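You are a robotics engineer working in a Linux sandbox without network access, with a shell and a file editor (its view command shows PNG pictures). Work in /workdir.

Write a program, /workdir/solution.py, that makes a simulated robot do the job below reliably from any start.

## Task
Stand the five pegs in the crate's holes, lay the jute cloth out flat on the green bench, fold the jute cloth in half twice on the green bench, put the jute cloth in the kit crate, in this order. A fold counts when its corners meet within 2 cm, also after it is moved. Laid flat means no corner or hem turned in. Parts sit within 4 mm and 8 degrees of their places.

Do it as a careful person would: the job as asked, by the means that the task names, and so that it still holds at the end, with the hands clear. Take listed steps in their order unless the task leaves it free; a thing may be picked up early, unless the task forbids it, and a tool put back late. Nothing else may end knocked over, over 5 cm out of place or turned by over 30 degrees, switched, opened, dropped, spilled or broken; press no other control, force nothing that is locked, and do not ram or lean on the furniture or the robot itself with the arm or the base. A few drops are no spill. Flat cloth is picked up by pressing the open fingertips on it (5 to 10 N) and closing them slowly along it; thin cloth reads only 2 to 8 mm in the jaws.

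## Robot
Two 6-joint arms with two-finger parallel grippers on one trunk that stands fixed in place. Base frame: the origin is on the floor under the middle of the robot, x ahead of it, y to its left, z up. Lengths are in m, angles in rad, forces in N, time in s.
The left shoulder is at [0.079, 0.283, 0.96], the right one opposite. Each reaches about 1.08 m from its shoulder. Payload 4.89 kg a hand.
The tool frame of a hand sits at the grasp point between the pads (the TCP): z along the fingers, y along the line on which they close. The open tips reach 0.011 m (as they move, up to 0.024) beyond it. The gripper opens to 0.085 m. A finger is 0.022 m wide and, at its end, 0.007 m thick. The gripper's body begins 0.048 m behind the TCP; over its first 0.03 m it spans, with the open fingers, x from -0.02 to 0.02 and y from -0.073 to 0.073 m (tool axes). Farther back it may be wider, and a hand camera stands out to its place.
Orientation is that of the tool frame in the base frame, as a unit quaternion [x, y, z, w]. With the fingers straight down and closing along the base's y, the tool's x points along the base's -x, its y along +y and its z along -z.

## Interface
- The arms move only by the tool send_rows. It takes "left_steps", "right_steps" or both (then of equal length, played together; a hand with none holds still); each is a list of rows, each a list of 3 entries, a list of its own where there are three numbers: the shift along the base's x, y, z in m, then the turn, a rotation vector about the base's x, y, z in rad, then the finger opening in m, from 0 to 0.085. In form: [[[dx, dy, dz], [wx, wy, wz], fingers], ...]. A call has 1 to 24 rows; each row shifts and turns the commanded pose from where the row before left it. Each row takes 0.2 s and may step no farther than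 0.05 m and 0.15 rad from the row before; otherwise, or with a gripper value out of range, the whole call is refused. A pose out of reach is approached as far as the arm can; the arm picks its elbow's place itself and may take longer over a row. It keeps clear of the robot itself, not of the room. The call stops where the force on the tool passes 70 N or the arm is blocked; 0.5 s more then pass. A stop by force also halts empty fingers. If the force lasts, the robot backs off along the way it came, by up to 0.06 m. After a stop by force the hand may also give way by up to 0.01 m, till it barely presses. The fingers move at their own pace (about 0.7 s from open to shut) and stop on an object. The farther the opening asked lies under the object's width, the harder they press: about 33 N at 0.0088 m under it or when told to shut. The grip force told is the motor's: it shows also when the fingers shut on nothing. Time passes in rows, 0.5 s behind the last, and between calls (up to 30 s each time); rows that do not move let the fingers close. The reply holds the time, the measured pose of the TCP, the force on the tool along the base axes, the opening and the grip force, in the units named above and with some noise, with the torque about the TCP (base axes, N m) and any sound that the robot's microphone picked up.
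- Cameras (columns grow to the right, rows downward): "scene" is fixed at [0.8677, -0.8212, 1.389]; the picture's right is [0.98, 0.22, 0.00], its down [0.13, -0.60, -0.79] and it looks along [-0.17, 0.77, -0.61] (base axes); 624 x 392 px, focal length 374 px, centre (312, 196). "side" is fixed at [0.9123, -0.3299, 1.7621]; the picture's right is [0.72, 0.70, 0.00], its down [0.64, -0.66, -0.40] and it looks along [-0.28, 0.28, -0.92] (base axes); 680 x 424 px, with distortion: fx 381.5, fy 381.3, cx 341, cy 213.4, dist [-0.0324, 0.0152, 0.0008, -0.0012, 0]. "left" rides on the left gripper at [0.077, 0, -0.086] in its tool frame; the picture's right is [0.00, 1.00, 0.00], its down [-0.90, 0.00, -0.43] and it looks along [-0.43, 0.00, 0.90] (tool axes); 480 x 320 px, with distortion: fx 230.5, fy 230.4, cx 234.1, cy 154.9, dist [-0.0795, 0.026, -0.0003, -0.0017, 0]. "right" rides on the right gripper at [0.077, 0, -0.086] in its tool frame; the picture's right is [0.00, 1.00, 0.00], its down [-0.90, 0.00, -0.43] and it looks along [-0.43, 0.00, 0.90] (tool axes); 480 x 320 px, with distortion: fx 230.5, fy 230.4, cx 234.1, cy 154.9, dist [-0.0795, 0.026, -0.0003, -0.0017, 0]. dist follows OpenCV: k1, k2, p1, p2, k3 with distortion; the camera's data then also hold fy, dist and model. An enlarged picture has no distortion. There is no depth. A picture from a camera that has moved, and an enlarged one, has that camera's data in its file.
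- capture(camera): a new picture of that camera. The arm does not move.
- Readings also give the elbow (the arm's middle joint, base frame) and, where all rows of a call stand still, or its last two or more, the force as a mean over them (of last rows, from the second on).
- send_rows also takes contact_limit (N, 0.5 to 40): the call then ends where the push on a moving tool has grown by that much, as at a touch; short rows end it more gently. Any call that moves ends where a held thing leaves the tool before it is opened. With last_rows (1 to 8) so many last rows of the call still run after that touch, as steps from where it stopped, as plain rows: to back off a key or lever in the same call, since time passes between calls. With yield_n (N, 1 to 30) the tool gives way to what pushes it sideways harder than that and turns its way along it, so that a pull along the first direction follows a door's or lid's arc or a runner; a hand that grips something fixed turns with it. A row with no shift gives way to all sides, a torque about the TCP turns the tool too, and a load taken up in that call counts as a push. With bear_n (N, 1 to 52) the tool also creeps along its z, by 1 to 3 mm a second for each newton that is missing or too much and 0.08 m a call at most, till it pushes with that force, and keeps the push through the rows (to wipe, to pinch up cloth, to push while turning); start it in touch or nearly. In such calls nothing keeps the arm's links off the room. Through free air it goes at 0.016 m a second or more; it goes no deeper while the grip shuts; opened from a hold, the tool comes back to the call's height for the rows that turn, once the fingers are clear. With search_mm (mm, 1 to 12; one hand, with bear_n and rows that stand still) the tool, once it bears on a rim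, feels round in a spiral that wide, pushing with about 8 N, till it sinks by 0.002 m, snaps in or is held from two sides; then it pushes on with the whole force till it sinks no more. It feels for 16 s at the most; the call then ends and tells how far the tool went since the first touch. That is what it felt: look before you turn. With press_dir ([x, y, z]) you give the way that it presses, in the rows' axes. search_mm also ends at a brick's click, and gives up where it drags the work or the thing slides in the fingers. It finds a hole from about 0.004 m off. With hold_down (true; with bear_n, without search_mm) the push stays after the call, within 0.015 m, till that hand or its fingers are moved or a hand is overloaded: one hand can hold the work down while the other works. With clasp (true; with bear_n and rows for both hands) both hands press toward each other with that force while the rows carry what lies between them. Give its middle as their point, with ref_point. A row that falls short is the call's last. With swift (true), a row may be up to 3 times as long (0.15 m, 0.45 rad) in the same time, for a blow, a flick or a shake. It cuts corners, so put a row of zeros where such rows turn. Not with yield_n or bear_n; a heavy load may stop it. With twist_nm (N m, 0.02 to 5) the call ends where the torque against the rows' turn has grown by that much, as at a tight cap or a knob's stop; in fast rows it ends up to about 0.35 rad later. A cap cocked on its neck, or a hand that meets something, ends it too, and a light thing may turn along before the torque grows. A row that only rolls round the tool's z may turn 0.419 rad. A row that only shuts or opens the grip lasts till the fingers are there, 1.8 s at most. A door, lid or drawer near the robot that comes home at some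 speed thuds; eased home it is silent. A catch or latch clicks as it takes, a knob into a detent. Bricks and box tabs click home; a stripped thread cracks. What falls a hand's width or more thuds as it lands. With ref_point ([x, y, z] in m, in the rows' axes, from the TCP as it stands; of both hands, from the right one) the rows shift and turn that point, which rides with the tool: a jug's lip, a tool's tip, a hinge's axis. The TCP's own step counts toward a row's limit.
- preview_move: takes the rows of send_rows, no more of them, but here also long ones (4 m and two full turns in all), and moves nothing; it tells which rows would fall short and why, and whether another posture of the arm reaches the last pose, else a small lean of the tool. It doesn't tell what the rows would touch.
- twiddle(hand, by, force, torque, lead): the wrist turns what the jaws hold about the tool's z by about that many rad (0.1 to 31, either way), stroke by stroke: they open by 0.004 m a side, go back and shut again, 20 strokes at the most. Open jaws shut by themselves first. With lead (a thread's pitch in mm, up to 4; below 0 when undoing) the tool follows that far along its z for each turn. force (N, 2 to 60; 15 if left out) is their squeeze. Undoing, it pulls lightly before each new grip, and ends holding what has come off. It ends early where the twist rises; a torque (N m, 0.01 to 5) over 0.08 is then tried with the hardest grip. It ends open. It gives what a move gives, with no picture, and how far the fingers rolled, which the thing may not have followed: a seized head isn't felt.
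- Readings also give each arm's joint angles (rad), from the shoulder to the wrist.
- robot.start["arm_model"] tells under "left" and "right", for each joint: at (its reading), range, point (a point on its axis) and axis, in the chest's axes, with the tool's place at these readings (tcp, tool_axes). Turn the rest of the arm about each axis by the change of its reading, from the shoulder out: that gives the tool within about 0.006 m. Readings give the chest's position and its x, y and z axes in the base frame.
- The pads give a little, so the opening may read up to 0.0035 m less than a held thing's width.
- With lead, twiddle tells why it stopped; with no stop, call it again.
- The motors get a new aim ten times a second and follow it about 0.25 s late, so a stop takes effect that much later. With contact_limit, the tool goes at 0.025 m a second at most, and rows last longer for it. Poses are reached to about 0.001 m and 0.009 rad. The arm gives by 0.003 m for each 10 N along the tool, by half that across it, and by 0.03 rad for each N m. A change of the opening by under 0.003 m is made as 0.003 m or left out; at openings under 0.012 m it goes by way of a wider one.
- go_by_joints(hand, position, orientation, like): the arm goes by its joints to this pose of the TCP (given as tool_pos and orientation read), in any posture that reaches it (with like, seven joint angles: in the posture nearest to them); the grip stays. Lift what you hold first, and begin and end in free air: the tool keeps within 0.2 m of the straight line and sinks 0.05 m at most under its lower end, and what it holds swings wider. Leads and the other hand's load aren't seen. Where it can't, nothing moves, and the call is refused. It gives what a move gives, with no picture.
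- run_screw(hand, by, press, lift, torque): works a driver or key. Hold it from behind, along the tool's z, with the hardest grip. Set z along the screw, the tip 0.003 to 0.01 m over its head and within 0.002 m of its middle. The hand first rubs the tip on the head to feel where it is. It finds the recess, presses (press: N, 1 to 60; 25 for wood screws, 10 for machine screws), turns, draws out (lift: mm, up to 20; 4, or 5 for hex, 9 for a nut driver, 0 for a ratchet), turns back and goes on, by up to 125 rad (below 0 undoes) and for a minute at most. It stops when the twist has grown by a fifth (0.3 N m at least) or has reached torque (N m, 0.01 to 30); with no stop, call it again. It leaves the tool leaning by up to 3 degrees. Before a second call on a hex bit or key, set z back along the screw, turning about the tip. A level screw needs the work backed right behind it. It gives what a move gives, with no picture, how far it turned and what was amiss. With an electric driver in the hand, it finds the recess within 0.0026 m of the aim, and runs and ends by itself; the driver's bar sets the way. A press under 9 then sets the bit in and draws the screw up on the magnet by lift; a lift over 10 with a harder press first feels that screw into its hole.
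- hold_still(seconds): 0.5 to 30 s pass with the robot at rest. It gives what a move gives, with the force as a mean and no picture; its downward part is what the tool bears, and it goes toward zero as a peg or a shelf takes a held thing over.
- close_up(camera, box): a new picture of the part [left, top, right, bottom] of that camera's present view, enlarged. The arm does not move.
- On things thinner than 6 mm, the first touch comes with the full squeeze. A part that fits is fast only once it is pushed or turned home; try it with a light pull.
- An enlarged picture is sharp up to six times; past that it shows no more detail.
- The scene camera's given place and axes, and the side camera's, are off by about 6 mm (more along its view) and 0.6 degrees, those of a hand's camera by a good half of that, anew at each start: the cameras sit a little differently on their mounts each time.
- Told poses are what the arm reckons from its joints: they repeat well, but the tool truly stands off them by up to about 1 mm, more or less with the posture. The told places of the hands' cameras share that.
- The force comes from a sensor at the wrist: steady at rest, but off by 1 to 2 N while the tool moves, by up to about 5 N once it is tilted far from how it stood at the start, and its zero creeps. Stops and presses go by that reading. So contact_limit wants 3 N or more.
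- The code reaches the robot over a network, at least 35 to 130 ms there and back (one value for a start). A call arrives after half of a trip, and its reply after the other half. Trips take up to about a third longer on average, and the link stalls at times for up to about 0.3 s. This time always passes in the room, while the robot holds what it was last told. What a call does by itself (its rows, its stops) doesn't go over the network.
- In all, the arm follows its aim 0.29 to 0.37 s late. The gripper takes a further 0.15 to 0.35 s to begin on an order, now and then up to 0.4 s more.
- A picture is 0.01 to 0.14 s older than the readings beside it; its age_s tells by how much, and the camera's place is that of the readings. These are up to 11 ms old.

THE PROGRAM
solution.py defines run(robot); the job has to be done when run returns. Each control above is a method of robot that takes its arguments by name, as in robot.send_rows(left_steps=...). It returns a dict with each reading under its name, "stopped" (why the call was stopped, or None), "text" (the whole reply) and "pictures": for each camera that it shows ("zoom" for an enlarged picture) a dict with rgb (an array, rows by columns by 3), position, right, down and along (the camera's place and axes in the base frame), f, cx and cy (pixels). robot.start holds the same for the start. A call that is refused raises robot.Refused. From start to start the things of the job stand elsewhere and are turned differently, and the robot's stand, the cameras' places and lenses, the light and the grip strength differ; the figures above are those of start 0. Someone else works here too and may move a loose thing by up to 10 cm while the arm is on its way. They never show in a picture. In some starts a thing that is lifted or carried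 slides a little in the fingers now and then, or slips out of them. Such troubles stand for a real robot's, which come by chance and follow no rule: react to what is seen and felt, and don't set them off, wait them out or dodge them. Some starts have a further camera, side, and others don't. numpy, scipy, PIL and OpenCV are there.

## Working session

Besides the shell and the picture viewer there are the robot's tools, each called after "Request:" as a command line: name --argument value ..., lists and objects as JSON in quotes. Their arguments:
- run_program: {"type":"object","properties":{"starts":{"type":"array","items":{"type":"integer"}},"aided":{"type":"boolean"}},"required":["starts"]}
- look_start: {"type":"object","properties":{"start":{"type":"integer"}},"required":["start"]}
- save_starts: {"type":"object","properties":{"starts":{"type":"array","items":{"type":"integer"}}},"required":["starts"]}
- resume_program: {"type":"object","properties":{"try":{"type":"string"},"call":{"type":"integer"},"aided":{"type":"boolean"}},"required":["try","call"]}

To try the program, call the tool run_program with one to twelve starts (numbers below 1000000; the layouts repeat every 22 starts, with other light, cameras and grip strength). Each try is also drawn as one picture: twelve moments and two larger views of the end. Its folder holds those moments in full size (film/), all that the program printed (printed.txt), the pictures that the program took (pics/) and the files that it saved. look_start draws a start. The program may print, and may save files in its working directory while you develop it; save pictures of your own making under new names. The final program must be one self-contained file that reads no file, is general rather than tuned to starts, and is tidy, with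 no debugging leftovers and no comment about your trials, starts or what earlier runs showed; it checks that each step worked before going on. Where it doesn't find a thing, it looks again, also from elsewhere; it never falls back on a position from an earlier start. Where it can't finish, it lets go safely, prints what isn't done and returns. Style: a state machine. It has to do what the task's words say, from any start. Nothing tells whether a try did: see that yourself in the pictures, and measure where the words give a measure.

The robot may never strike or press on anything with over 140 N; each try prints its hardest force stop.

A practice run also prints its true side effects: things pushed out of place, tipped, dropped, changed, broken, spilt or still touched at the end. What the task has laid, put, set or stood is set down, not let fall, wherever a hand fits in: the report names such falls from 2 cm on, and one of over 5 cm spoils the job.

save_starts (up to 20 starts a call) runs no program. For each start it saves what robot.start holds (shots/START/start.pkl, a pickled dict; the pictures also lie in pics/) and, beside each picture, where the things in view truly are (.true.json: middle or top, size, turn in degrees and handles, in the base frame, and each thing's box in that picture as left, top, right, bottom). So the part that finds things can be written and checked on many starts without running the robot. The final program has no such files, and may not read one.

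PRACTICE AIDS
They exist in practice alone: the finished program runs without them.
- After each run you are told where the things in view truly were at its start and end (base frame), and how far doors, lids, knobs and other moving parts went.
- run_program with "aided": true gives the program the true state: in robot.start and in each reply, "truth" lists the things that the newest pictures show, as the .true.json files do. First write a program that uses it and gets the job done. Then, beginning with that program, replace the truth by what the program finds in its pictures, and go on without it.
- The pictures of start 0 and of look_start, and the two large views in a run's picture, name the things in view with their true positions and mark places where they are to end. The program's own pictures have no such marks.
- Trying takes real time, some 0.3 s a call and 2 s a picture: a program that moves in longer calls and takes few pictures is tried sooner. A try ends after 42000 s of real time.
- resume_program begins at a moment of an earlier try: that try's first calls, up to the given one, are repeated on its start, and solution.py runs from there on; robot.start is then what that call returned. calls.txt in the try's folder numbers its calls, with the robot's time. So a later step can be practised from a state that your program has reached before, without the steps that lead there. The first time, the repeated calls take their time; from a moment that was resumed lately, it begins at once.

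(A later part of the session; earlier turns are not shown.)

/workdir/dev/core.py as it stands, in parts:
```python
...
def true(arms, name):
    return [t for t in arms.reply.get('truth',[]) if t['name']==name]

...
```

```bash
cd /workdir; ls; ls dev; cat dev/core.py
```

```text
dev
pics
runs
shots
solution.py
start0
an5.py
base.py
cl1.py
cl2.py
cl3.py
cl4.py
core.py
e1.py
e10.py
e2.py
e3.py
e4.py
e5.py
e6.py
e7.py
e8.py
e9.py
fp.py
fp_gen.py
kin.py
last.sh
mont.py
reach.py
sheet.py
show2.py
showlog.py
summ.py
summ2.py
import json
from collections import namedtuple
import cv2
import numpy as np
from scipy.spatial.transform import Rotation

HANDS = ("left", "right")
X, Y, Z = np.eye(3)
FINGERS_DOWN = Rotation.from_quat([0, 1, 0, 0])
TIP = 0.024

Pose = namedtuple("Pose", "pos rot gap", defaults=(None, None, None))

def unit(v):
    return np.asarray(v, float) / np.linalg.norm(v)

def heading(v):
    return float(np.arctan2(v[1], v[0]))

def upright(yaw):
    return Rotation.from_euler("z", yaw) * FINGERS_DOWN

def lean(rot, toward, angle):
    """rot with the fingers swung toward a level direction."""
    return Rotation.from_rotvec(np.cross(unit(toward), Z) * angle) * rot

def at(p, z):
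    return np.array([p[0], p[1], z], float)

def by_tips(tip, rot, gap=None):
    return Pose(np.asarray(tip, float) - rot.apply([0, 0, TIP]), rot, gap)

class Halt(Exception): pass

class Arms:
    def __init__(self, robot):
        self.robot = robot
        self.reply = robot.start
        self.asked = {h: (0.0 if self.reply[h + "_gripper_force"] > 5 else min(0.085, self.gap(h))) for h in HANDS}

    def pos(self, hand):
        return np.array(self.reply[hand + "_tool_pos"])

    def rot(self, hand):
        return Rotation.from_quat(self.reply[hand + "_orientation"])

    def tips(self, hand):
        return self.pos(hand) + self.rot(hand).apply([0, 0, TIP])

    def gap(self, hand):
        return self.reply[hand + "_finger_gap"]

    def follow(self, paths, step=0.045, **options):
        now = {h: Pose(self.pos(h), self.rot(h), self.asked[h]) for h in paths}
        rows = {h: [] for h in paths}
        legs = len(next(iter(paths.values())))
        steps = np.broadcast_to(step, legs)
        for leg in range(legs):
            shifts, count = {}, 1
            for h, path in paths.items():
                goal = Pose(*(old if new is None else new for new, old in zip(path[leg], now[h])))
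                shift, turn = goal.pos - now[h].pos, (goal.rot * now[h].rot.inv()).as_rotvec()
                count = max(count, np.linalg.norm(shift) / steps[leg], np.linalg.norm(turn) / 0.14)
                shifts[h], now[h] = (shift, turn), goal
            count = int(np.ceil(count - 1e-6))
            for h, (shift, turn) in shifts.items():
                rows[h] += [[(shift / count).tolist(), (turn / count).tolist(), float(now[h].gap)]] * count
        total = len(next(iter(rows.values())))
        for first in range(0, total, 24):
            self.reply = self.robot.send_rows(**{h + "_steps": r[first:first + 24] for h, r in rows.items()}, **options)
            for h, r in rows.items():
                self.asked[h] = r[first:first + 24][-1][2]
            odd = [l for l in self.reply["text"].split("\n") if not l.startswith(("clock", "left_", "right_", "chest", "left joints", "right joints", "stops so far"))]
            if odd: log(t=self.reply["clock"], odd=odd)
            if self.reply["stopped"] or "out of reach" in self.reply["text"]:
                raise Halt
        return self.reply["stopped"]

    def move(self, step=0.045, **goals):
        return self.follow({h: [g] for h, g in goals.items()}, step)

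def log(**k):
    with open('log.jsonl','a') as f: f.write(json.dumps(k,default=lambda o:np.round(o,4).tolist())+'\n')

def true(arms, name):
    return [t for t in arms.reply.get('truth',[]) if t['name']==name]

class Dev:
    def __init__(s, arms):
        s.a=arms; s.cams=dict(arms.robot.start.get('pictures',{})); s.last=None
    def cloth(s):
        for k in range(2):
            c=true(s.a,'jute cloth')
            if c: return c[0]
            s.a.reply['truth']=s.a.robot.capture(camera='scene')['truth']
    def corners(s): return np.array(s.cloth()['own_corners'])
    def note(s,tag,**k):
        c=s.cloth()
        log(tag=tag,t=s.a.reply['clock'],C=c['own_corners'],open=c['lies_open'],top=c['top_z'],gaps=[s.a.gap(h) for h in HANDS],tips=[s.a.tips(h) for h in HANDS],**k)
    def snap(s,name,cam,p=None,size=0.5,box=None):
        if p is not None:
            if cam in HANDS or cam not in s.cams: s.cams[cam]=s.a.robot.capture(camera=cam)['pictures'][cam]
            c=s.cams[cam]
            d=np.array(p)-c['position']; z=d@c['along']; u=c['cx']+c['f']*(d@c['right'])/z; v=c['cy']+c['f']*(d@c['down'])/z
            H,W=c['rgb'].shape[:2]; h=min(H,size*c['f']/z); w=h*W/H
            l=np.clip(u-w/2,0,W-w); t=np.clip(v-h/2,0,H-h); box=[int(l),int(t),int(l+w),int(t+h)]
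        r=s.a.robot.close_up(camera=cam,box=box) if box else s.a.robot.capture(camera=cam)
        pic=next(iter(r['pictures'].values()))
        cv2.imwrite(name+'.png',pic['rgb'][:,:,::-1])
        return pic
```

```bash
cd /workdir; cat dev/cl2.py dev/cl4.py dev/e10.py; grep -n "def " dev/cl1.py
```

```text
def pinch3(arms, spots, force=9, high=0.05, asym=1.0, floor=BZ):
    """spots: hand -> (edge point, inward direction, rot, d, o)"""
    goal={h:by_tips(at(p+n*(d-o)/2,floor+0.008),R,d+o) for h,(p,n,R,d,o) in spots.items()}
    arms.follow({h:[Pose(g.pos+high*Z,g.rot,g.gap),g] for h,g in goal.items()},step=[0.045,0.025])
    P={}
    for h,(p,n,R,d,o) in spots.items():
        gaps=list(np.linspace(d+o,0.014,5))[1:]+[0.0]; p0=arms.pos(h)
        sh=[0]+[(d+o-max(g,0.005))/2*asym for g in gaps]
        P[h]=[Pose()]*5+[Pose(p0+n*s,None,g) for s,g in zip(sh,gaps+[0.0])]+[Pose()]*2
    arms.follow(P,bear_n=force)

def fold1b(arms,dv,xb,var):
    C=dv.corners(); near=sorted(range(4),key=lambda k:C[k][0]); s=var['s']
    a,b=sorted(near[:2],key=lambda k:-C[k][1]); fa,fb=sorted(near[2:],key=lambda k:-C[k][1])
    pinch(arms,edge_spots(C[a],C[b]),d=var['d'])
    w=np.linalg.norm(arms.pos('left')-arms.pos('right'))+0.002
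    yc=(arms.pos('left')+arms.pos('right'))[1]/2; x0=arms.pos('left')[0]
    pair(arms,yc,w,[(x0+0.01,BZ+0.04,0,None),(x0+0.04,BZ+0.14,0,None),(xb-0.125+s,BZ+0.13,0,None),(xb+0.01+s,BZ+0.17,0,None)],step=[0.02,0.04,0.035,0.04])
    C=dv.corners(); T=edge_spots(C[fa],C[fb])
    P={h:[] for h in HANDS}
    for h,(p,n,yaw) in T.items():
        p=p-n*var['short']; R=upright(yaw)
        P[h]=[by_tips(at(p-n*0.12,BZ+0.12),lean(R,n,-var['tilt']*0.5)),by_tips(at(p-n*0.04,BZ+0.05),lean(R,n,-var['tilt'])),by_tips(at(p,BZ+var['h']+0.002),lean(R,n,-var['tilt']))]
    arms.follow(P,step=[0.035,0.03,0.02])
    arms.follow({h:[Pose(gap=0.02),Pose(arms.pos(h)+T[h][1]*var['out']+0.04*Z),Pose(arms.pos(h)+0.15*Z-0.05*X,upright(T[h][2]))] for h in HANDS},step=[0.02,0.02,0.045]); dv.note('folded')

def fold2b(arms,dv,var):
    """right side onto left; right hand far"""
    C=dv.corners(); Lc,Rc=side_of(C,1),side_of(C,-1)
    n=unit(at(Lc.mean(0)-Rc.mean(0),0)); e=np.cross(n,Z); yaw=heading(e)
    def ends(P,sg):
        out=P[np.argmin(sg*P@n)]@n; far=(P@e).min()
        return n*out+e*(far-0.014), n*out+e*((P@e).mean()-0.213+0.016), np.ptp(P@n)
    F,N,spread=ends(Rc,1); d=var['d2']+spread
    RN=lean(upright(yaw),e,0.3); RF=upright(yaw)
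    arms.move(right=Pose(at(F,BZ+0.13),RF),left=Pose(at(N-0.08*e+0.15*n,BZ+0.15),RN))
    pinch3(arms,{'right':(F,n,lean(RF,n,var['dig']),d,0.004),'left':(N,n,lean(RN,n,var['dig']),d,0.004)},asym=var['asym'])
    dv.note('pinched2')
    dv.snap('a_pinch2','right',box=[180,150,300,230])
    T={h:at(arms.tips(h),BZ) for h in HANDS}; R={'right':RF,'left':RN}
    arms.follow({h:[by_tips(T[h]+n*a+Z*z,R[h]) for a,z in ((0.008,0.04),(0.05,0.11),(0.12,0.135))] for h in HANDS},step=[0.02,0.035,0.035]); dv.note('up2')
    C=dv.corners(); Lc=C[np.argsort(-C[:,1])[:2]]
    F2,N2,_=ends(Lc,-1); sh=var['short2']; T={'right':F2-n*sh,'left':F2-n*sh+(T['left']-T['right'])}
    R={'right':lean(RF,e,0.35),'left':lean(RF,e,0.6)}
    arms.follow({h:[by_tips(at(T[h]-n*a,BZ+z),R[h]) for a,z in ((0.09,0.10),(0.035,0.05),(0,0.022))] for h in HANDS},step=[0.035,0.03,0.02]); dv.note('over2')
    arms.follow({h:[Pose(gap=0.025),Pose(arms.pos(h)+n*0.03+0.04*Z),Pose(arms.pos(h)+0.12*Z-0.04*X)] for h in HANDS},step=[0.02,0.02,0.045]); dv.note('folded2')
    arms.move(left=Pose(np.array([0.6,0.35,1.0]),upright(0)),right=Pose(np.array([0.76,0.03,0.95]),upright(0),0.085))
    dv.snap('b_fold2','right',box=[120,30,360,190])
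    return n,e

def transfer2(arms,dv,n,e,crate,var):
    Q=np.array(dv.cloth()['corners']); Rq=Q[np.argsort(Q[:,1])[:2]]; p=at(Rq.mean(0),BZ); yaw=heading(e)
    R=upright(yaw); log(Q=Q)
    pinch3(arms,{'right':(p,n,lean(R,n,var['dig3']),0.045,0.006)},force=10,high=0.06); dv.note('pinched3')
    P=at(arms.tips('right'),BZ); R=upright(0)
    end=crate+Y*(-0.0875+0.03)
    if var['T']=='drag':
        mid=np.array([end[0],P[1]-0.12,0])
        arms.follow({'right':[by_tips(P+0.03*Z,R),by_tips(at(mid,BZ+0.08),R),by_tips(at(end+0.12*Y,BZ+0.08),R)]},step=[0.02,0.025,0.025]); dv.note('hang3')
        dv.snap('c_hang','scene',at(end+0.2*Y,BZ+0.03),0.35)
        arms.follow({'right':[by_tips(at(end+0.03*Y,BZ+0.06),R),by_tips(at(end,BZ+0.02),R)]},step=[0.025,0.02])
    else:
        arms.follow({'right':[by_tips(P+0.05*Z+0.01*n,R),by_tips(P+0.1*n+0.2*Z,R),by_tips(P+0.05*n+0.25*Z,R),by_tips(at(end+0.2*Y,BZ+0.25),R)]},step=[0.02,0.035,0.035,0.035]); dv.note('hang3')
        dv.snap('c_hang','scene',at(end+0.2*Y,BZ+0.13),0.35)
        arms.follow({'right':[by_tips(at(end+0.25*Y,BZ+0.21),R),by_tips(at(end+0.25*Y,BZ+0.17),R),by_tips(at(end+0.03*Y,BZ+0.06),R),by_tips(at(end,BZ+0.02),R)]},step=[0.02,0.02,0.025,0.02])
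    dv.note('in')
    arms.follow({'right':[Pose(gap=0.035),Pose(arms.pos('right')+0.06*Z),Pose(np.array([0.80,-0.37,0.95]),upright(0),0.085)]},step=[0.02,0.02,0.045]); dv.note('done')
    dv.snap('d_done','right',box=[120,30,360,190])

def pat(arms,dv,floor,tag):
    C=dv.corners(); c=C.mean(0)
    arms.follow({'right':[by_tips(at(c-0.02*Y-0.015*X,floor+0.08),lean(upright(0),X,0.2),0.0),by_tips(at(c-0.02*Y-0.015*X,floor+0.012),lean(upright(0),X,0.2))]},step=[0.045,0.02])
    arms.follow({'right':[Pose()]*8},bear_n=20); dv.note(tag+'_down')
    arms.follow({'right':[Pose(arms.pos('right')+0.1*Z)]},step=0.03); dv.note(tag)
def level(sg,pitch=np.pi/2):
    return lean(upright(sg*np.pi/2),X,pitch)
SG={'left':1,'right':-1}
def slide(arms,moves,force=6,gap=0.0,high=0.007):
    """moves: hand -> (from, to, rot)"""
    arms.follow({h:[by_tips(at(a,BZ+0.06),R,gap),Pose(at(a,BZ+high+reach_of(gap)),R)] for h,(a,b,R) in moves.items()},step=[0.045,0.025])
    arms.follow({h:[Pose()]*6+[Pose(arms.pos(h)+at(b-a,0)),Pose()] for h,(a,b,R) in moves.items()},step=0.015,bear_n=force)
    arms.follow({h:[Pose(arms.pos(h)+0.03*Z)] for h in moves},step=0.02)

def reach_of(gap): return np.interp(gap,[0.02,0.04,0.06,0.085],[0.024,0.022,0.0185,0.011])
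def face(arms,xb,ys,var,sg=SG):
    p=var['pitch']; R={h:level(sg[h],p) for h in ys}; a=np.array([np.sin(p),0,-np.cos(p)]); c=np.array([-np.cos(p),0,-np.sin(p)])
    def low(h,x,z,g): return Pose(np.array([xb+x,ys[h],BZ+z])-a*reach_of(g)-c*g/2,R[h],g)
    arms.follow({h:[low(h,-0.045,0.03,0.06),low(h,-0.045,-0.036,0.06),low(h,-0.004,-0.036,0.06),low(h,-0.006,-0.003,0.06)] for h in ys},step=[0.045,0.025,0.015,0.015])
    G=[0.06,0.048,0.036,0.024,0.013,0.0,0.0]
    arms.follow({h:[Pose(low(h,-0.006,-0.003,g0).pos,None,g) for g0,g in zip(G,G[1:])] for h in ys})

def take_near(arms,dv,xb,yc,var,tag):
    C=dv.corners(); near=sorted(range(4),key=lambda k:C[k][0]) if tag!='0' else [0,1,2,3]
    a,b=sorted(near[:2],key=lambda k:-C[k][1]); fa,fb=sorted(near[2:],key=lambda k:-C[k][1])
    e=unit(at(C[a]-C[b],0)); n=np.cross(e,Z); yaw=heading(n); w=np.linalg.norm(C[a]-C[b])-0.04
    ov=var['ov']
    slide(arms,{'left':(C[a]-e*0.02+n*(ov+0.012),np.array([xb+0.012,yc+w/2,0]),upright(np.pi/2)),'right':(C[b]+e*0.02+n*(ov+0.012),np.array([xb+0.012,yc-w/2,0]),upright(-np.pi/2))}); dv.note('slid'+tag)
    C=dv.corners()
    face(arms,xb,{'left':C[a][1]-0.013,'right':C[b][1]+0.013},var); dv.note('face'+tag)
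    dv.snap('a_face'+tag,'right',box=[150,110,330,230])
    return np.linalg.norm(arms.pos('left')-arms.pos('right'))+0.001,fa,fb

def flat4(arms,dv,xb,yc,var):
    w,_,_=take_near(arms,dv,xb,yc,var,'0'); p=var['pitch']; far=xb+0.015+0.435-0.035
    pair(arms,yc,w,[(xb,BZ+0.05,p-0.1,None),(xb+0.08,BZ+0.25,0.5,None),(xb+0.1,BZ+0.45,0,None),(xb-0.05,BZ+0.45,0,None),(xb-0.05,BZ+0.37,0,None),(xb+0.05,BZ+0.33,0,None)]); dv.note('hang')
    pair(arms,yc,w,[(far-0.08,BZ+0.08,0.3,None),(far,BZ+var['h'],0.5,None)],step=[0.045,0.025]); dv.note('laid')
    pair(arms,yc,w,[(far,BZ+var['h'],0.5,0.03),(far+0.03,BZ+0.06,0.5,None),(far-0.1,BZ+0.2,0.3,None),(xb+0.05,BZ+0.2,0,0.037)],step=[0.02,0.02,0.045,0.045]); dv.note('flat')

def fold14(arms,dv,xb,yc,var):
    w,fa,fb=take_near(arms,dv,xb,yc,var,'1'); x0=xb+0.045; p=var['pitch']
    pair(arms,yc,w,[(xb,BZ+0.05,p-0.1,None),(xb+0.12,BZ+0.3,0.4,None),(xb+0.12,BZ+0.45,0.1,None),(xb-0.05,BZ+0.45,0,None),(xb-0.05,BZ+0.37,0,None),(xb+0.05,BZ+0.33,0,None),(x0+0.255,BZ+0.22,0.3,None),(x0+0.225,BZ+0.15,0.2,None)],step=[0.025]+[0.045]*5+[0.035,0.03]); dv.note('half1')
    C=dv.corners(); T=edge_spots(C[fa],C[fb],0.013); P={}
    for h,(p,n,yaw) in T.items():
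        R=upright(yaw); p=p+n*var['ov']
        P[h]=[by_tips(at(p+n*0.08,BZ+0.10),lean(R,n,0.3)),by_tips(at(p+n*0.02,BZ+0.04),lean(R,n,0.6)),by_tips(at(p,BZ+0.018),lean(R,n,0.8))]
    arms.follow(P,step=[0.03,0.03,0.02]); dv.note('over1')
    arms.follow({h:[Pose(gap=0.015),Pose(arms.pos(h)-0.035*X+0.01*Z),Pose(arms.pos(h)+0.1*Z-0.05*X)] for h in HANDS},step=[0.02,0.02,0.045]); dv.note('folded')

def fold24(arms,dv,xb,var):
    C=dv.corners(); Lc,Rc=side_of(C,1),side_of(C,-1); ov=var['ov']; A,B=Lc.mean(0),Rc.mean(0); kr=np.argsort(C[:,1])[:2]
    slide(arms,{'left':(A-Y*0.02+X*(ov+0.012),np.array([xb+0.012,A[1]-0.02,0]),upright(np.pi/2)),'right':(B+Y*0.02+X*(ov+0.012),np.array([xb+0.012,B[1]+0.02,0]),upright(-np.pi/2))}); dv.note('slid2')
    arms.move(right=Pose(np.array([0.7,-0.25,0.9]),upright(0)))
    C=dv.corners(); A=side_of(C,1).mean(0); Q=np.array(dv.cloth()['corners']); Fq=Q[np.argmax(Q[:,0]+Q[:,1])]
    face(arms,xb,{'left':A[1]-0.013},var); dv.note('face2')
    dv.snap('a_face2','left',box=[150,110,330,230])
    RF=lean(upright(0),X,0.0); F=at(Fq-0.016*X,BZ)
    arms.move(right=Pose(at(F,BZ+0.13),RF))
    pinch3(arms,{'right':(F,-Y,lean(RF,-Y,0.05),0.035,0.004)}); dv.note('pinched2')
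    B=dv.corners()[kr].mean(0); N0=arms.tips('left'); F0=arms.tips('right'); R0=arms.rot('left')
    N1=np.array([N0[0]+var['nx'],B[1]+0.011,BZ+0.014]); F1=np.array([F0[0]+0.004,B[1]+0.033,BZ+var['h2']])
    P={'left':[],'right':[]}
    for s,z,roll in ((0.02,0.035,0.1),(0.25,0.115,0.3),(0.5,0.14,0.5),(0.75,0.105,0.7),(0.93,0.045,0.9),(1,None,1)):
        n=N0+(N1-N0)*s; f=F0+(F1-F0)*s
        if z: n[2]=BZ+z+0.015*np.sin(np.pi*s); f[2]=BZ+z
        P['left'].append(by_tips(n,R0*Rotation.from_rotvec(Z*np.pi*roll))); P['right'].append(by_tips(f,RF))
    arms.follow(P,step=0.03); dv.note('over2')
    dv.snap('b_over2','left')
    arms.follow({'left':[Pose(gap=0.015),Pose(arms.pos('left')-0.04*X+0.012*Z),Pose(arms.pos('left')-0.05*X+0.08*Z)],'right':[Pose(gap=0.045),Pose(arms.pos('right')-0.02*Y+0.04*Z),Pose(arms.pos('right')+0.13*Z)]},step=[0.02,0.02,0.045]); dv.note('folded2')
    arms.follow({'left':[Pose(np.array([0.5,0.1,0.85]),level(0,1.0)),Pose(np.array([0.6,0.35,1.0]),upright(0))]})
    arms.move(right=Pose(np.array([0.69,B[1]+0.08,0.97]),upright(0),0.085))
    dv.snap('c_fold2','right',box=[100,50,380,236])

def transfer4(arms,dv,xb,crate,var):
    C=dv.corners(); B=C.mean(0); ym=B[1]+var['py']; ov=var['ov3']
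    slide(arms,{'right':(np.array([xb+0.12,ym,0]),np.array([xb+0.12+0.04,ym,0]),upright(0))},gap=0.085,force=var['F'],high=0.01); dv.note('on')
    B=dv.corners().mean(0)
    slide(arms,{'right':(np.array([B[0]+var['px'],ym,0]),np.array([xb-ov+var['px'],ym,0]),upright(0))},gap=0.085,force=var['F'],high=0.01); dv.note('off')
    B=dv.corners().mean(0); gy=0.018; gx=ov-0.005
    face(arms,xb,{'right':B[1]+gy},var,{'right':1}); dv.note('face3')
    G=at(arms.tips('right'),BZ); R0=arms.rot('right'); back=np.array([0.215-gx,0.175-gy,0]); u=unit(back); ln=np.linalg.norm(back)
    end=crate+np.array([-0.1075+gx+0.005,-0.0875+gy,0]); V=level(1,0)
    def R(f):
        if var['mode']=='nat': return Rotation.from_rotvec(np.cross(Z,u)*1.35*f)*R0
        return level(1,1.15-0.9*f)
    arms.follow({'right':[by_tips(G+0.04*Z,R(0.1)),by_tips(G+0.1*u+0.18*Z,R(0.7)),by_tips(G+0.17*u+(ln+0.03)*Z,R(1)),by_tips(G+0.2*u+(ln+0.07)*Z,R(1)),by_tips(end+u*(ln+0.012)+(ln+0.06)*Z,R(1))]},step=[0.02,0.035,0.035,0.035,0.03]); dv.note('hang3')
    dv.snap('d_hang','scene',end+u*ln+0.15*Z,0.4)
    arms.follow({'right':[by_tips(end+u*(ln+0.012)+(ln+0.015)*Z,R(1)),by_tips(end+u*(ln-0.03)+(ln-0.025)*Z,R(1)),by_tips(end+u*0.09+0.11*Z,R(1)),by_tips(end+u*0.02+0.045*Z,V),by_tips(end+0.005*u+var['h3']*Z,V)]},step=[0.02,0.02,0.03,0.02,0.02]); dv.note('in')
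    arms.follow({'right':[Pose(gap=0.035),Pose(arms.pos('right')+0.05*Z-0.008*X),Pose(np.array([0.79,-0.37,1.0]),upright(0),0.085)]},step=[0.02,0.02,0.045]); dv.note('done')
    dv.snap('e_done','right',box=[100,50,380,236])
def run(robot):
    try: job(robot)
    except Halt: print('halt')
def job(robot):
    arms=Arms(robot); dv=Dev(arms); s=start_no(robot)
    k=[3,2,13,5,25,24,35,27].index(s)
    var=dict(pitch=1.15,ov=0.027,h=0.028,h2=0.03,nx=0.005,ov3=0.029,mode=['nat','vert'][k%2],F=[6,14][k//2%2],px=[0.05,0.12][k//4],py=[0.06,0.11][k//4],h3=[0.015,0.025][(k//2+k//4)%2])
    log(s=s,var=var)
    flat4(arms,dv,0.59,-0.02,var)
    fold14(arms,dv,0.59,-0.02,var)
    fold24(arms,dv,0.59,var)
    transfer4(arms,dv,0.59,np.array([0.839,-0.37,0.745]),var)
2:def pinch(arms, spots, d=0.033, o=0.004, force=8, tries=1):
8:def edge_spots(A,B,sd=0.014):
12:def pair(arms,yc,w,way,step=0.045):
16:def lay_flat(arms,dv,xb,yc,var):
27:def fold1(arms,dv,xb,var):
44:def pinch2(arms, spots, force=9, high=0.05):
50:def side_of(C,sg):
53:def fold2(arms,dv,var):
56:    def ends(P,sg):
83:def transfer(arms,dv,n,e,var):
```

```bash
cd /workdir; cat dev/show2.py; python3 dev/show2.py 015 on,off,face3,done mode,F,px; ls runs/015_start2
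```

```text
import json,glob,sys,numpy as np
tags=sys.argv[2].split(','); keys=sys.argv[3].split(',') if len(sys.argv)>3 else []
def mm(v): return ' '.join('%d,%d,%d'%tuple(np.round(np.array(p)*1000)) for p in v)
R=[]
for f in sorted(glob.glob(f'runs/{sys.argv[1]}*/log.jsonl')):
    out=[];head=''
    for l in map(json.loads,open(f)):
        if 'var' in l: head=' '.join(f"{k}={l['var'].get(k)}" for k in keys)
        elif 'tag' in l and l['tag'] in tags:
            C=np.array(l['C']); C[:,2]-=0.74; D=np.linalg.norm(C[:,None]-C,axis=2).max()
            out.append(f"  {l['tag']:9s} {mm(C)} | D{D*1000:.0f} g{l['gaps'][0]*1000:.1f}/{l['gaps'][1]*1000:.1f}")
        elif 'odd' in l: out.append('  '+str(l)[:160])
    R.append((head,f.split('/')[1],out))
for h,n,o in sorted(R): print('##',n,h); print('\n'.join(o))
## 015_start13 mode=nat F=14 px=0.05
  {'t': 97.0, 'odd': ['stopped in row 2 (right hand): the held thing left the tool; the commanded pose is now the measured one']}
## 015_start35 mode=nat F=14 px=0.12
  {'t': 101.8, 'odd': ['stopped in row 2 (right hand): the held thing left the tool; the commanded pose is now the measured one']}
## 015_start3 mode=nat F=6 px=0.05
  on        597,-198,8 603,-198,1 601,-197,2 597,-195,3 | D9 g14.3/85.3
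  off       560,-198,0 568,-197,-5 565,-197,-4 562,-195,-4 | D9 g14.3/85.3
  face3     556,-195,18 566,-196,10 562,-195,13 558,-193,16 | D13 g14.3/4.4
  {'t': 122.3, 'odd': ['right hand out of reach, approached as far as the arm can: row 23 (row 23: joint 3 at its end (1 is at the shoulder); short by 0.019 m and
## 015_start25 mode=nat F=6 px=0.12
  on        597,-194,8 603,-192,1 602,-190,2 599,-192,4 | D9 g14.9/85.2
  off       561,-194,1 569,-192,-5 567,-191,-3 565,-194,-3 | D10 g14.9/85.2
  face3     560,-191,15 567,-190,8 566,-190,10 563,-192,12 | D10 g14.9/5.3
  {'t': 118.0, 'odd': ['right hand out of reach, approached as far as the arm can: row 23 (row 23: joint 3 at its end (1 is at the shoulder); short by 0.011 m and
## 015_start5 mode=vert F=14 px=0.05
  {'t': 101.3, 'odd': ['stopped in row 2 (right hand): the held thing left the tool; the commanded pose is now the measured one']}
## 015_start27 mode=vert F=14 px=0.12
  {'t': 104.1, 'odd': ['stopped in row 2 (right hand): the held thing left the tool; the commanded pose is now the measured one']}
## 015_start2 mode=vert F=6 px=0.05
  on        598,-194,9 603,-192,1 601,-192,2 598,-190,4 | D10 g14.4/85.2
  off       561,-194,3 568,-192,-6 566,-192,-5 563,-190,-2 | D12 g14.4/85.2
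  face3     560,-193,16 566,-192,11 564,-191,12 561,-191,15 | D8 g14.4/4.4
  done      734,-461,12 734,-461,6 735,-459,8 734,-461,9 | D6 g14.4/85.2
## 015_start24 mode=vert F=6 px=0.12
  on        597,-193,6 602,-193,1 600,-192,2 600,-195,3 | D7 g14.7/85.1
  off       575,-200,6 582,-202,1 580,-200,2 580,-204,3 | D9 g14.7/85.1
  face3     571,-200,8 581,-202,3 577,-201,5 577,-204,6 | D11 g14.7/4.9
  done      745,-460,11 746,-461,6 747,-460,8 748,-464,9 | D5 g14.7/85.1
a_face0.png
a_face1.png
a_face2.png
b_over2.png
c_fold2.png
calls.txt
d_hang.png
e_done.png
film
film.png
log.jsonl
pics
printed.txt
solution.py
```

```bash
cd /workdir; python3 dev/mont.py /tmp/m.png 2 runs/015_start2/c_fold2.png runs/015_start2/e_done.png runs/015_start24/c_fold2.png runs/015_start24/e_done.png runs/015_start2/d_hang.png runs/015_start24/d_hang.png; cat dev/mont.py
```

```text
import sys,cv2,numpy as np,os
out=sys.argv[1]; cols=int(sys.argv[2]); fs=sys.argv[3:]
ims=[cv2.imread(f) for f in fs]
H=max(i.shape[0] for i in ims); W=max(i.shape[1] for i in ims)
res=[]
for f,i in zip(fs,ims):
    c=np.zeros((H,W,3),np.uint8); c[:i.shape[0],:i.shape[1]]=i
    cv2.putText(c,os.path.basename(f)[:-4],(3,14),0,0.5,(0,0,255),1); res.append(c)
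while len(res)%cols: res.append(np.zeros_like(res[0]))
cv2.imwrite(out,np.vstack([np.hstack(res[i:i+cols]) for i in range(0,len(res),cols)]))
```

View /tmp/m.png

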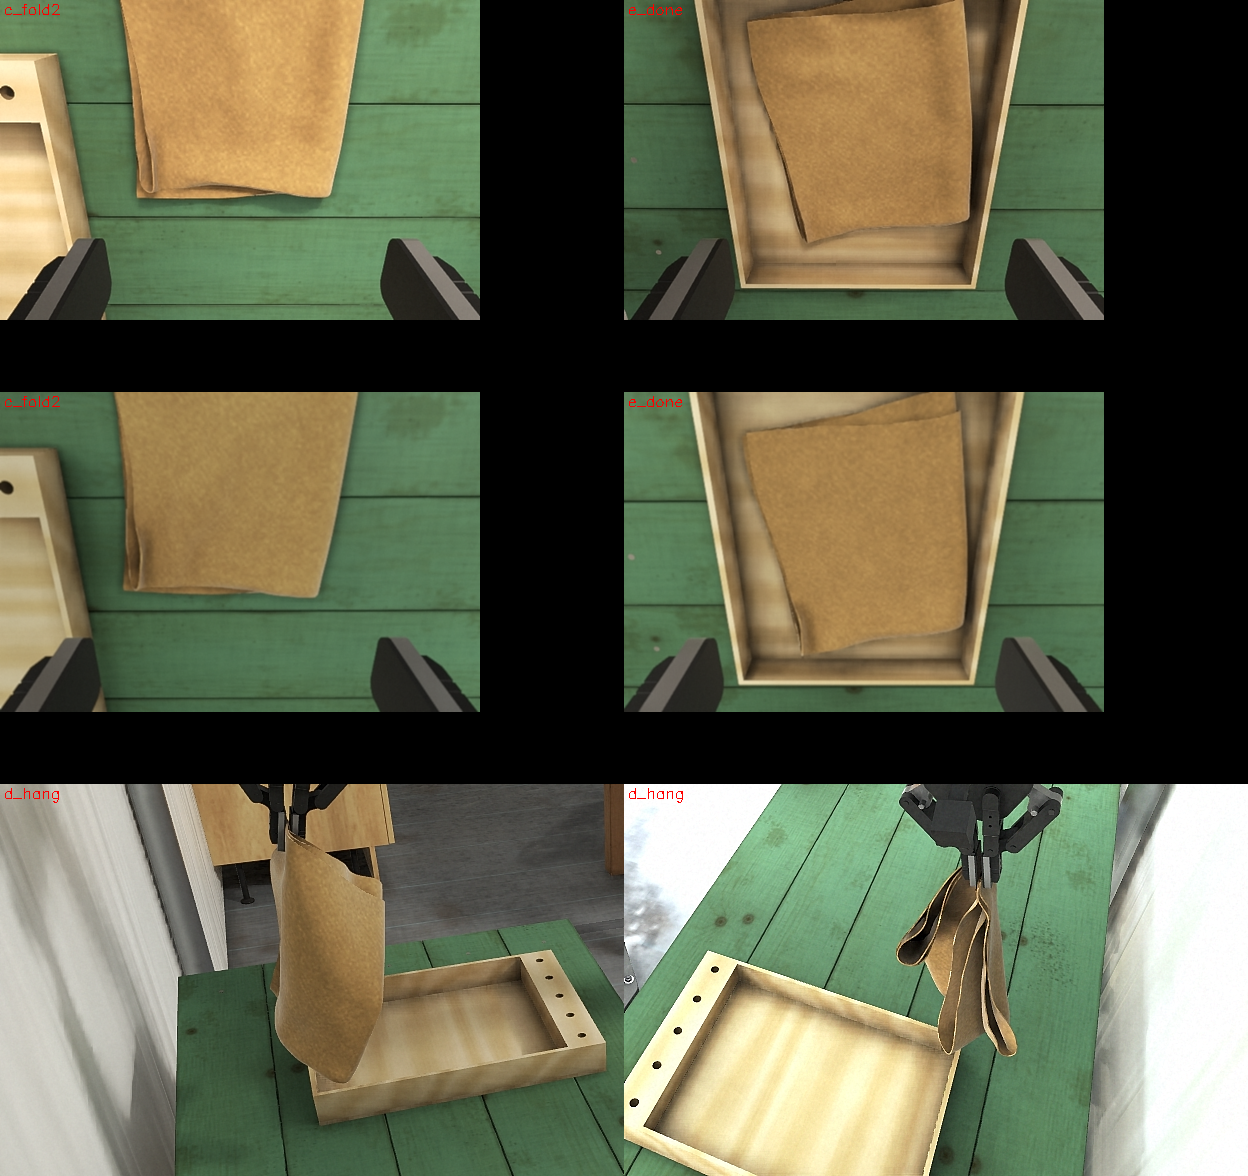

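```bash
cd /workdir; cat dev/kin.py; python3 - <<'E'
import json,glob,numpy as np,pickle
for s in range(22):
    T=[]
    for f in glob.glob(f'shots/{s}/pics/*.true.json'):
        T+=json.load(open(f))['things']
    P={tuple(np.round(t['centre'],3)) for t in T if t['name']=='ground peg'}
    B=[t for t in T if t['name']=='peg block'][0]
    if s==0:
        seen=set()
        for t in T:
            if t['name'] not in seen or t['name']=='kit crate': print(t); seen.add(t['name'])
    print(s,B.get('centre'),B.get('yaw',B.get('turn')),sorted((float(p[0]),float(p[1])) for p in P))
E
```

```text
import numpy as np, pickle
from scipy.spatial.transform import Rotation as Rot
class Arm:
    def __init__(s, start, hand):
        m=start['arm_model'][hand]; idx=[0,1,3,4,5,6]
        s.at=np.array(m['at'])[idx]; s.rng=np.array(m['range'])[idx]
        c=np.array(start['chest position'])
        s.pt=np.array(m['point'])[idx]+c; s.ax=np.array(m['axis'])[idx]; s.ax/=np.linalg.norm(s.ax,axis=1)[:,None]
        s.tcp=np.array(m['tcp'])+c; s.R=Rot.from_matrix(np.array(m['tool_axes']).T).as_matrix()
    def fk(s,q):
        R=np.eye(3); t=np.zeros(3); P=[];A=[]
        for i in range(6):
            P.append(R@s.pt[i]+t); A.append(R@s.ax[i])
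            r=Rot.from_rotvec(s.ax[i]*(q[i]-s.at[i])).as_matrix()
            t=R@(s.pt[i]-r@s.pt[i])+t; R=R@r
        return R@s.tcp+t,R@s.R,np.array(P),np.array(A)
    def ik(s,p,R,q=None):
        q=s.at.copy() if q is None else q.copy(); R=R.as_matrix()
        for it in range(100):
            x,M,P,A=s.fk(q)
            e=np.r_[p-x,0.3*Rot.from_matrix(R@M.T).as_rotvec()]
            if np.linalg.norm(e)<1e-5: break
            J=np.vstack([np.cross(A,x-P).T,0.3*A.T])
            dq=J.T@np.linalg.solve(J@J.T+1e-4*np.eye(6),e)
            dq*=min(1,0.25/np.abs(dq).max())
            q=np.clip(q+dq,s.rng[:,0],s.rng[:,1])
        return q,np.linalg.norm(e)
{'name': 'ground peg', 'centre': [0.67, 0.26, 0.798], 'size': [0.024, 0.024, 0.106], 'yaw': -82.0, 'tilt': 3, 'foot_top_z': [0.744, 0.852], 'box': [416, 148, 425, 166]}
{'name': 'jute cloth', 'centre': [0.791, -0.028, 0.743], 'corners': [[0.688, 0.161, 0.741], [0.61, -0.175, 0.742], [0.817, -0.22, 0.746], [0.905, 0.109, 0.745]], 'top_z': 0.778, 'own_corners': [[0.688, 0.161, 0.741], [0.61, -0.175, 0.742], [0.663, -0.083, 0.742], [0.806, 0.04, 0.743]], 'lies_open': 0.56, 'box': [299, 195, 447, 321]}
{'name': 'green bench', 'top': [0.86, -0.01, 0.74], 'size': [1.27, 0.54], 'yaw': -90.0}
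{'name': 'kit crate', 'top': [0.839, -0.37, 0.745], 'size': [0.228, 0.279], 'yaw': -90.0}
{'name': 'peg block', 'centre': [0.739, 0.297, 0.757], 'size': [0.085, 0.18, 0.035], 'yaw': -82.0, 'tilt': 0, 'foot_top_z': [0.74, 0.775], 'box': [408, 147, 476, 203]}
{'name': 'kit crate', 'centre': [0.82, -0.37, 0.76], 'size': [0.24, 0.33, 0.04], 'yaw': -90.0, 'tilt': 0, 'foot_top_z': [0.74, 0.78], 'box': [216, 283, 384, 430]}
{'name': 'kit crate', 'top': [0.839, -0.37, 0.745], 'size': [0.228, 0.279], 'yaw': -90.0}
{'name': 'kit crate', 'centre': [0.82, -0.37, 0.76], 'size': [0.24, 0.33, 0.04], 'yaw': -90.0, 'tilt': 0, 'foot_top_z': [0.74, 0.78], 'box': [235, 245, 428, 392]}
{'name': 'kit crate', 'top': [0.839, -0.37, 0.745], 'size': [0.228, 0.279], 'yaw': -90.0}
{'name': 'kit crate', 'centre': [0.82, -0.37, 0.76], 'size': [0.24, 0.33, 0.04], 'yaw': -90.0, 'tilt': 0, 'foot_top_z': [0.74, 0.78], 'box': [24, 164, 188, 300]}
{'name': 'kit crate', 'top': [0.839, -0.37, 0.745], 'size': [0.228, 0.279], 'yaw': -90.0}
{'name': 'kit crate', 'centre': [0.82, -0.37, 0.76], 'size': [0.24, 0.33, 0.04], 'yaw': -90.0, 'tilt': 0, 'foot_top_z': [0.74, 0.78]}
0 [0.739, 0.297, 0.757] -82.0 [(0.67, 0.26), (0.699, 0.313), (0.741, 0.27), (0.77, 0.323), (0.812, 0.28)]Traceback (most recent call last):
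  File "<stdin>", line 7, in <module>
IndexError: list index out of range
```

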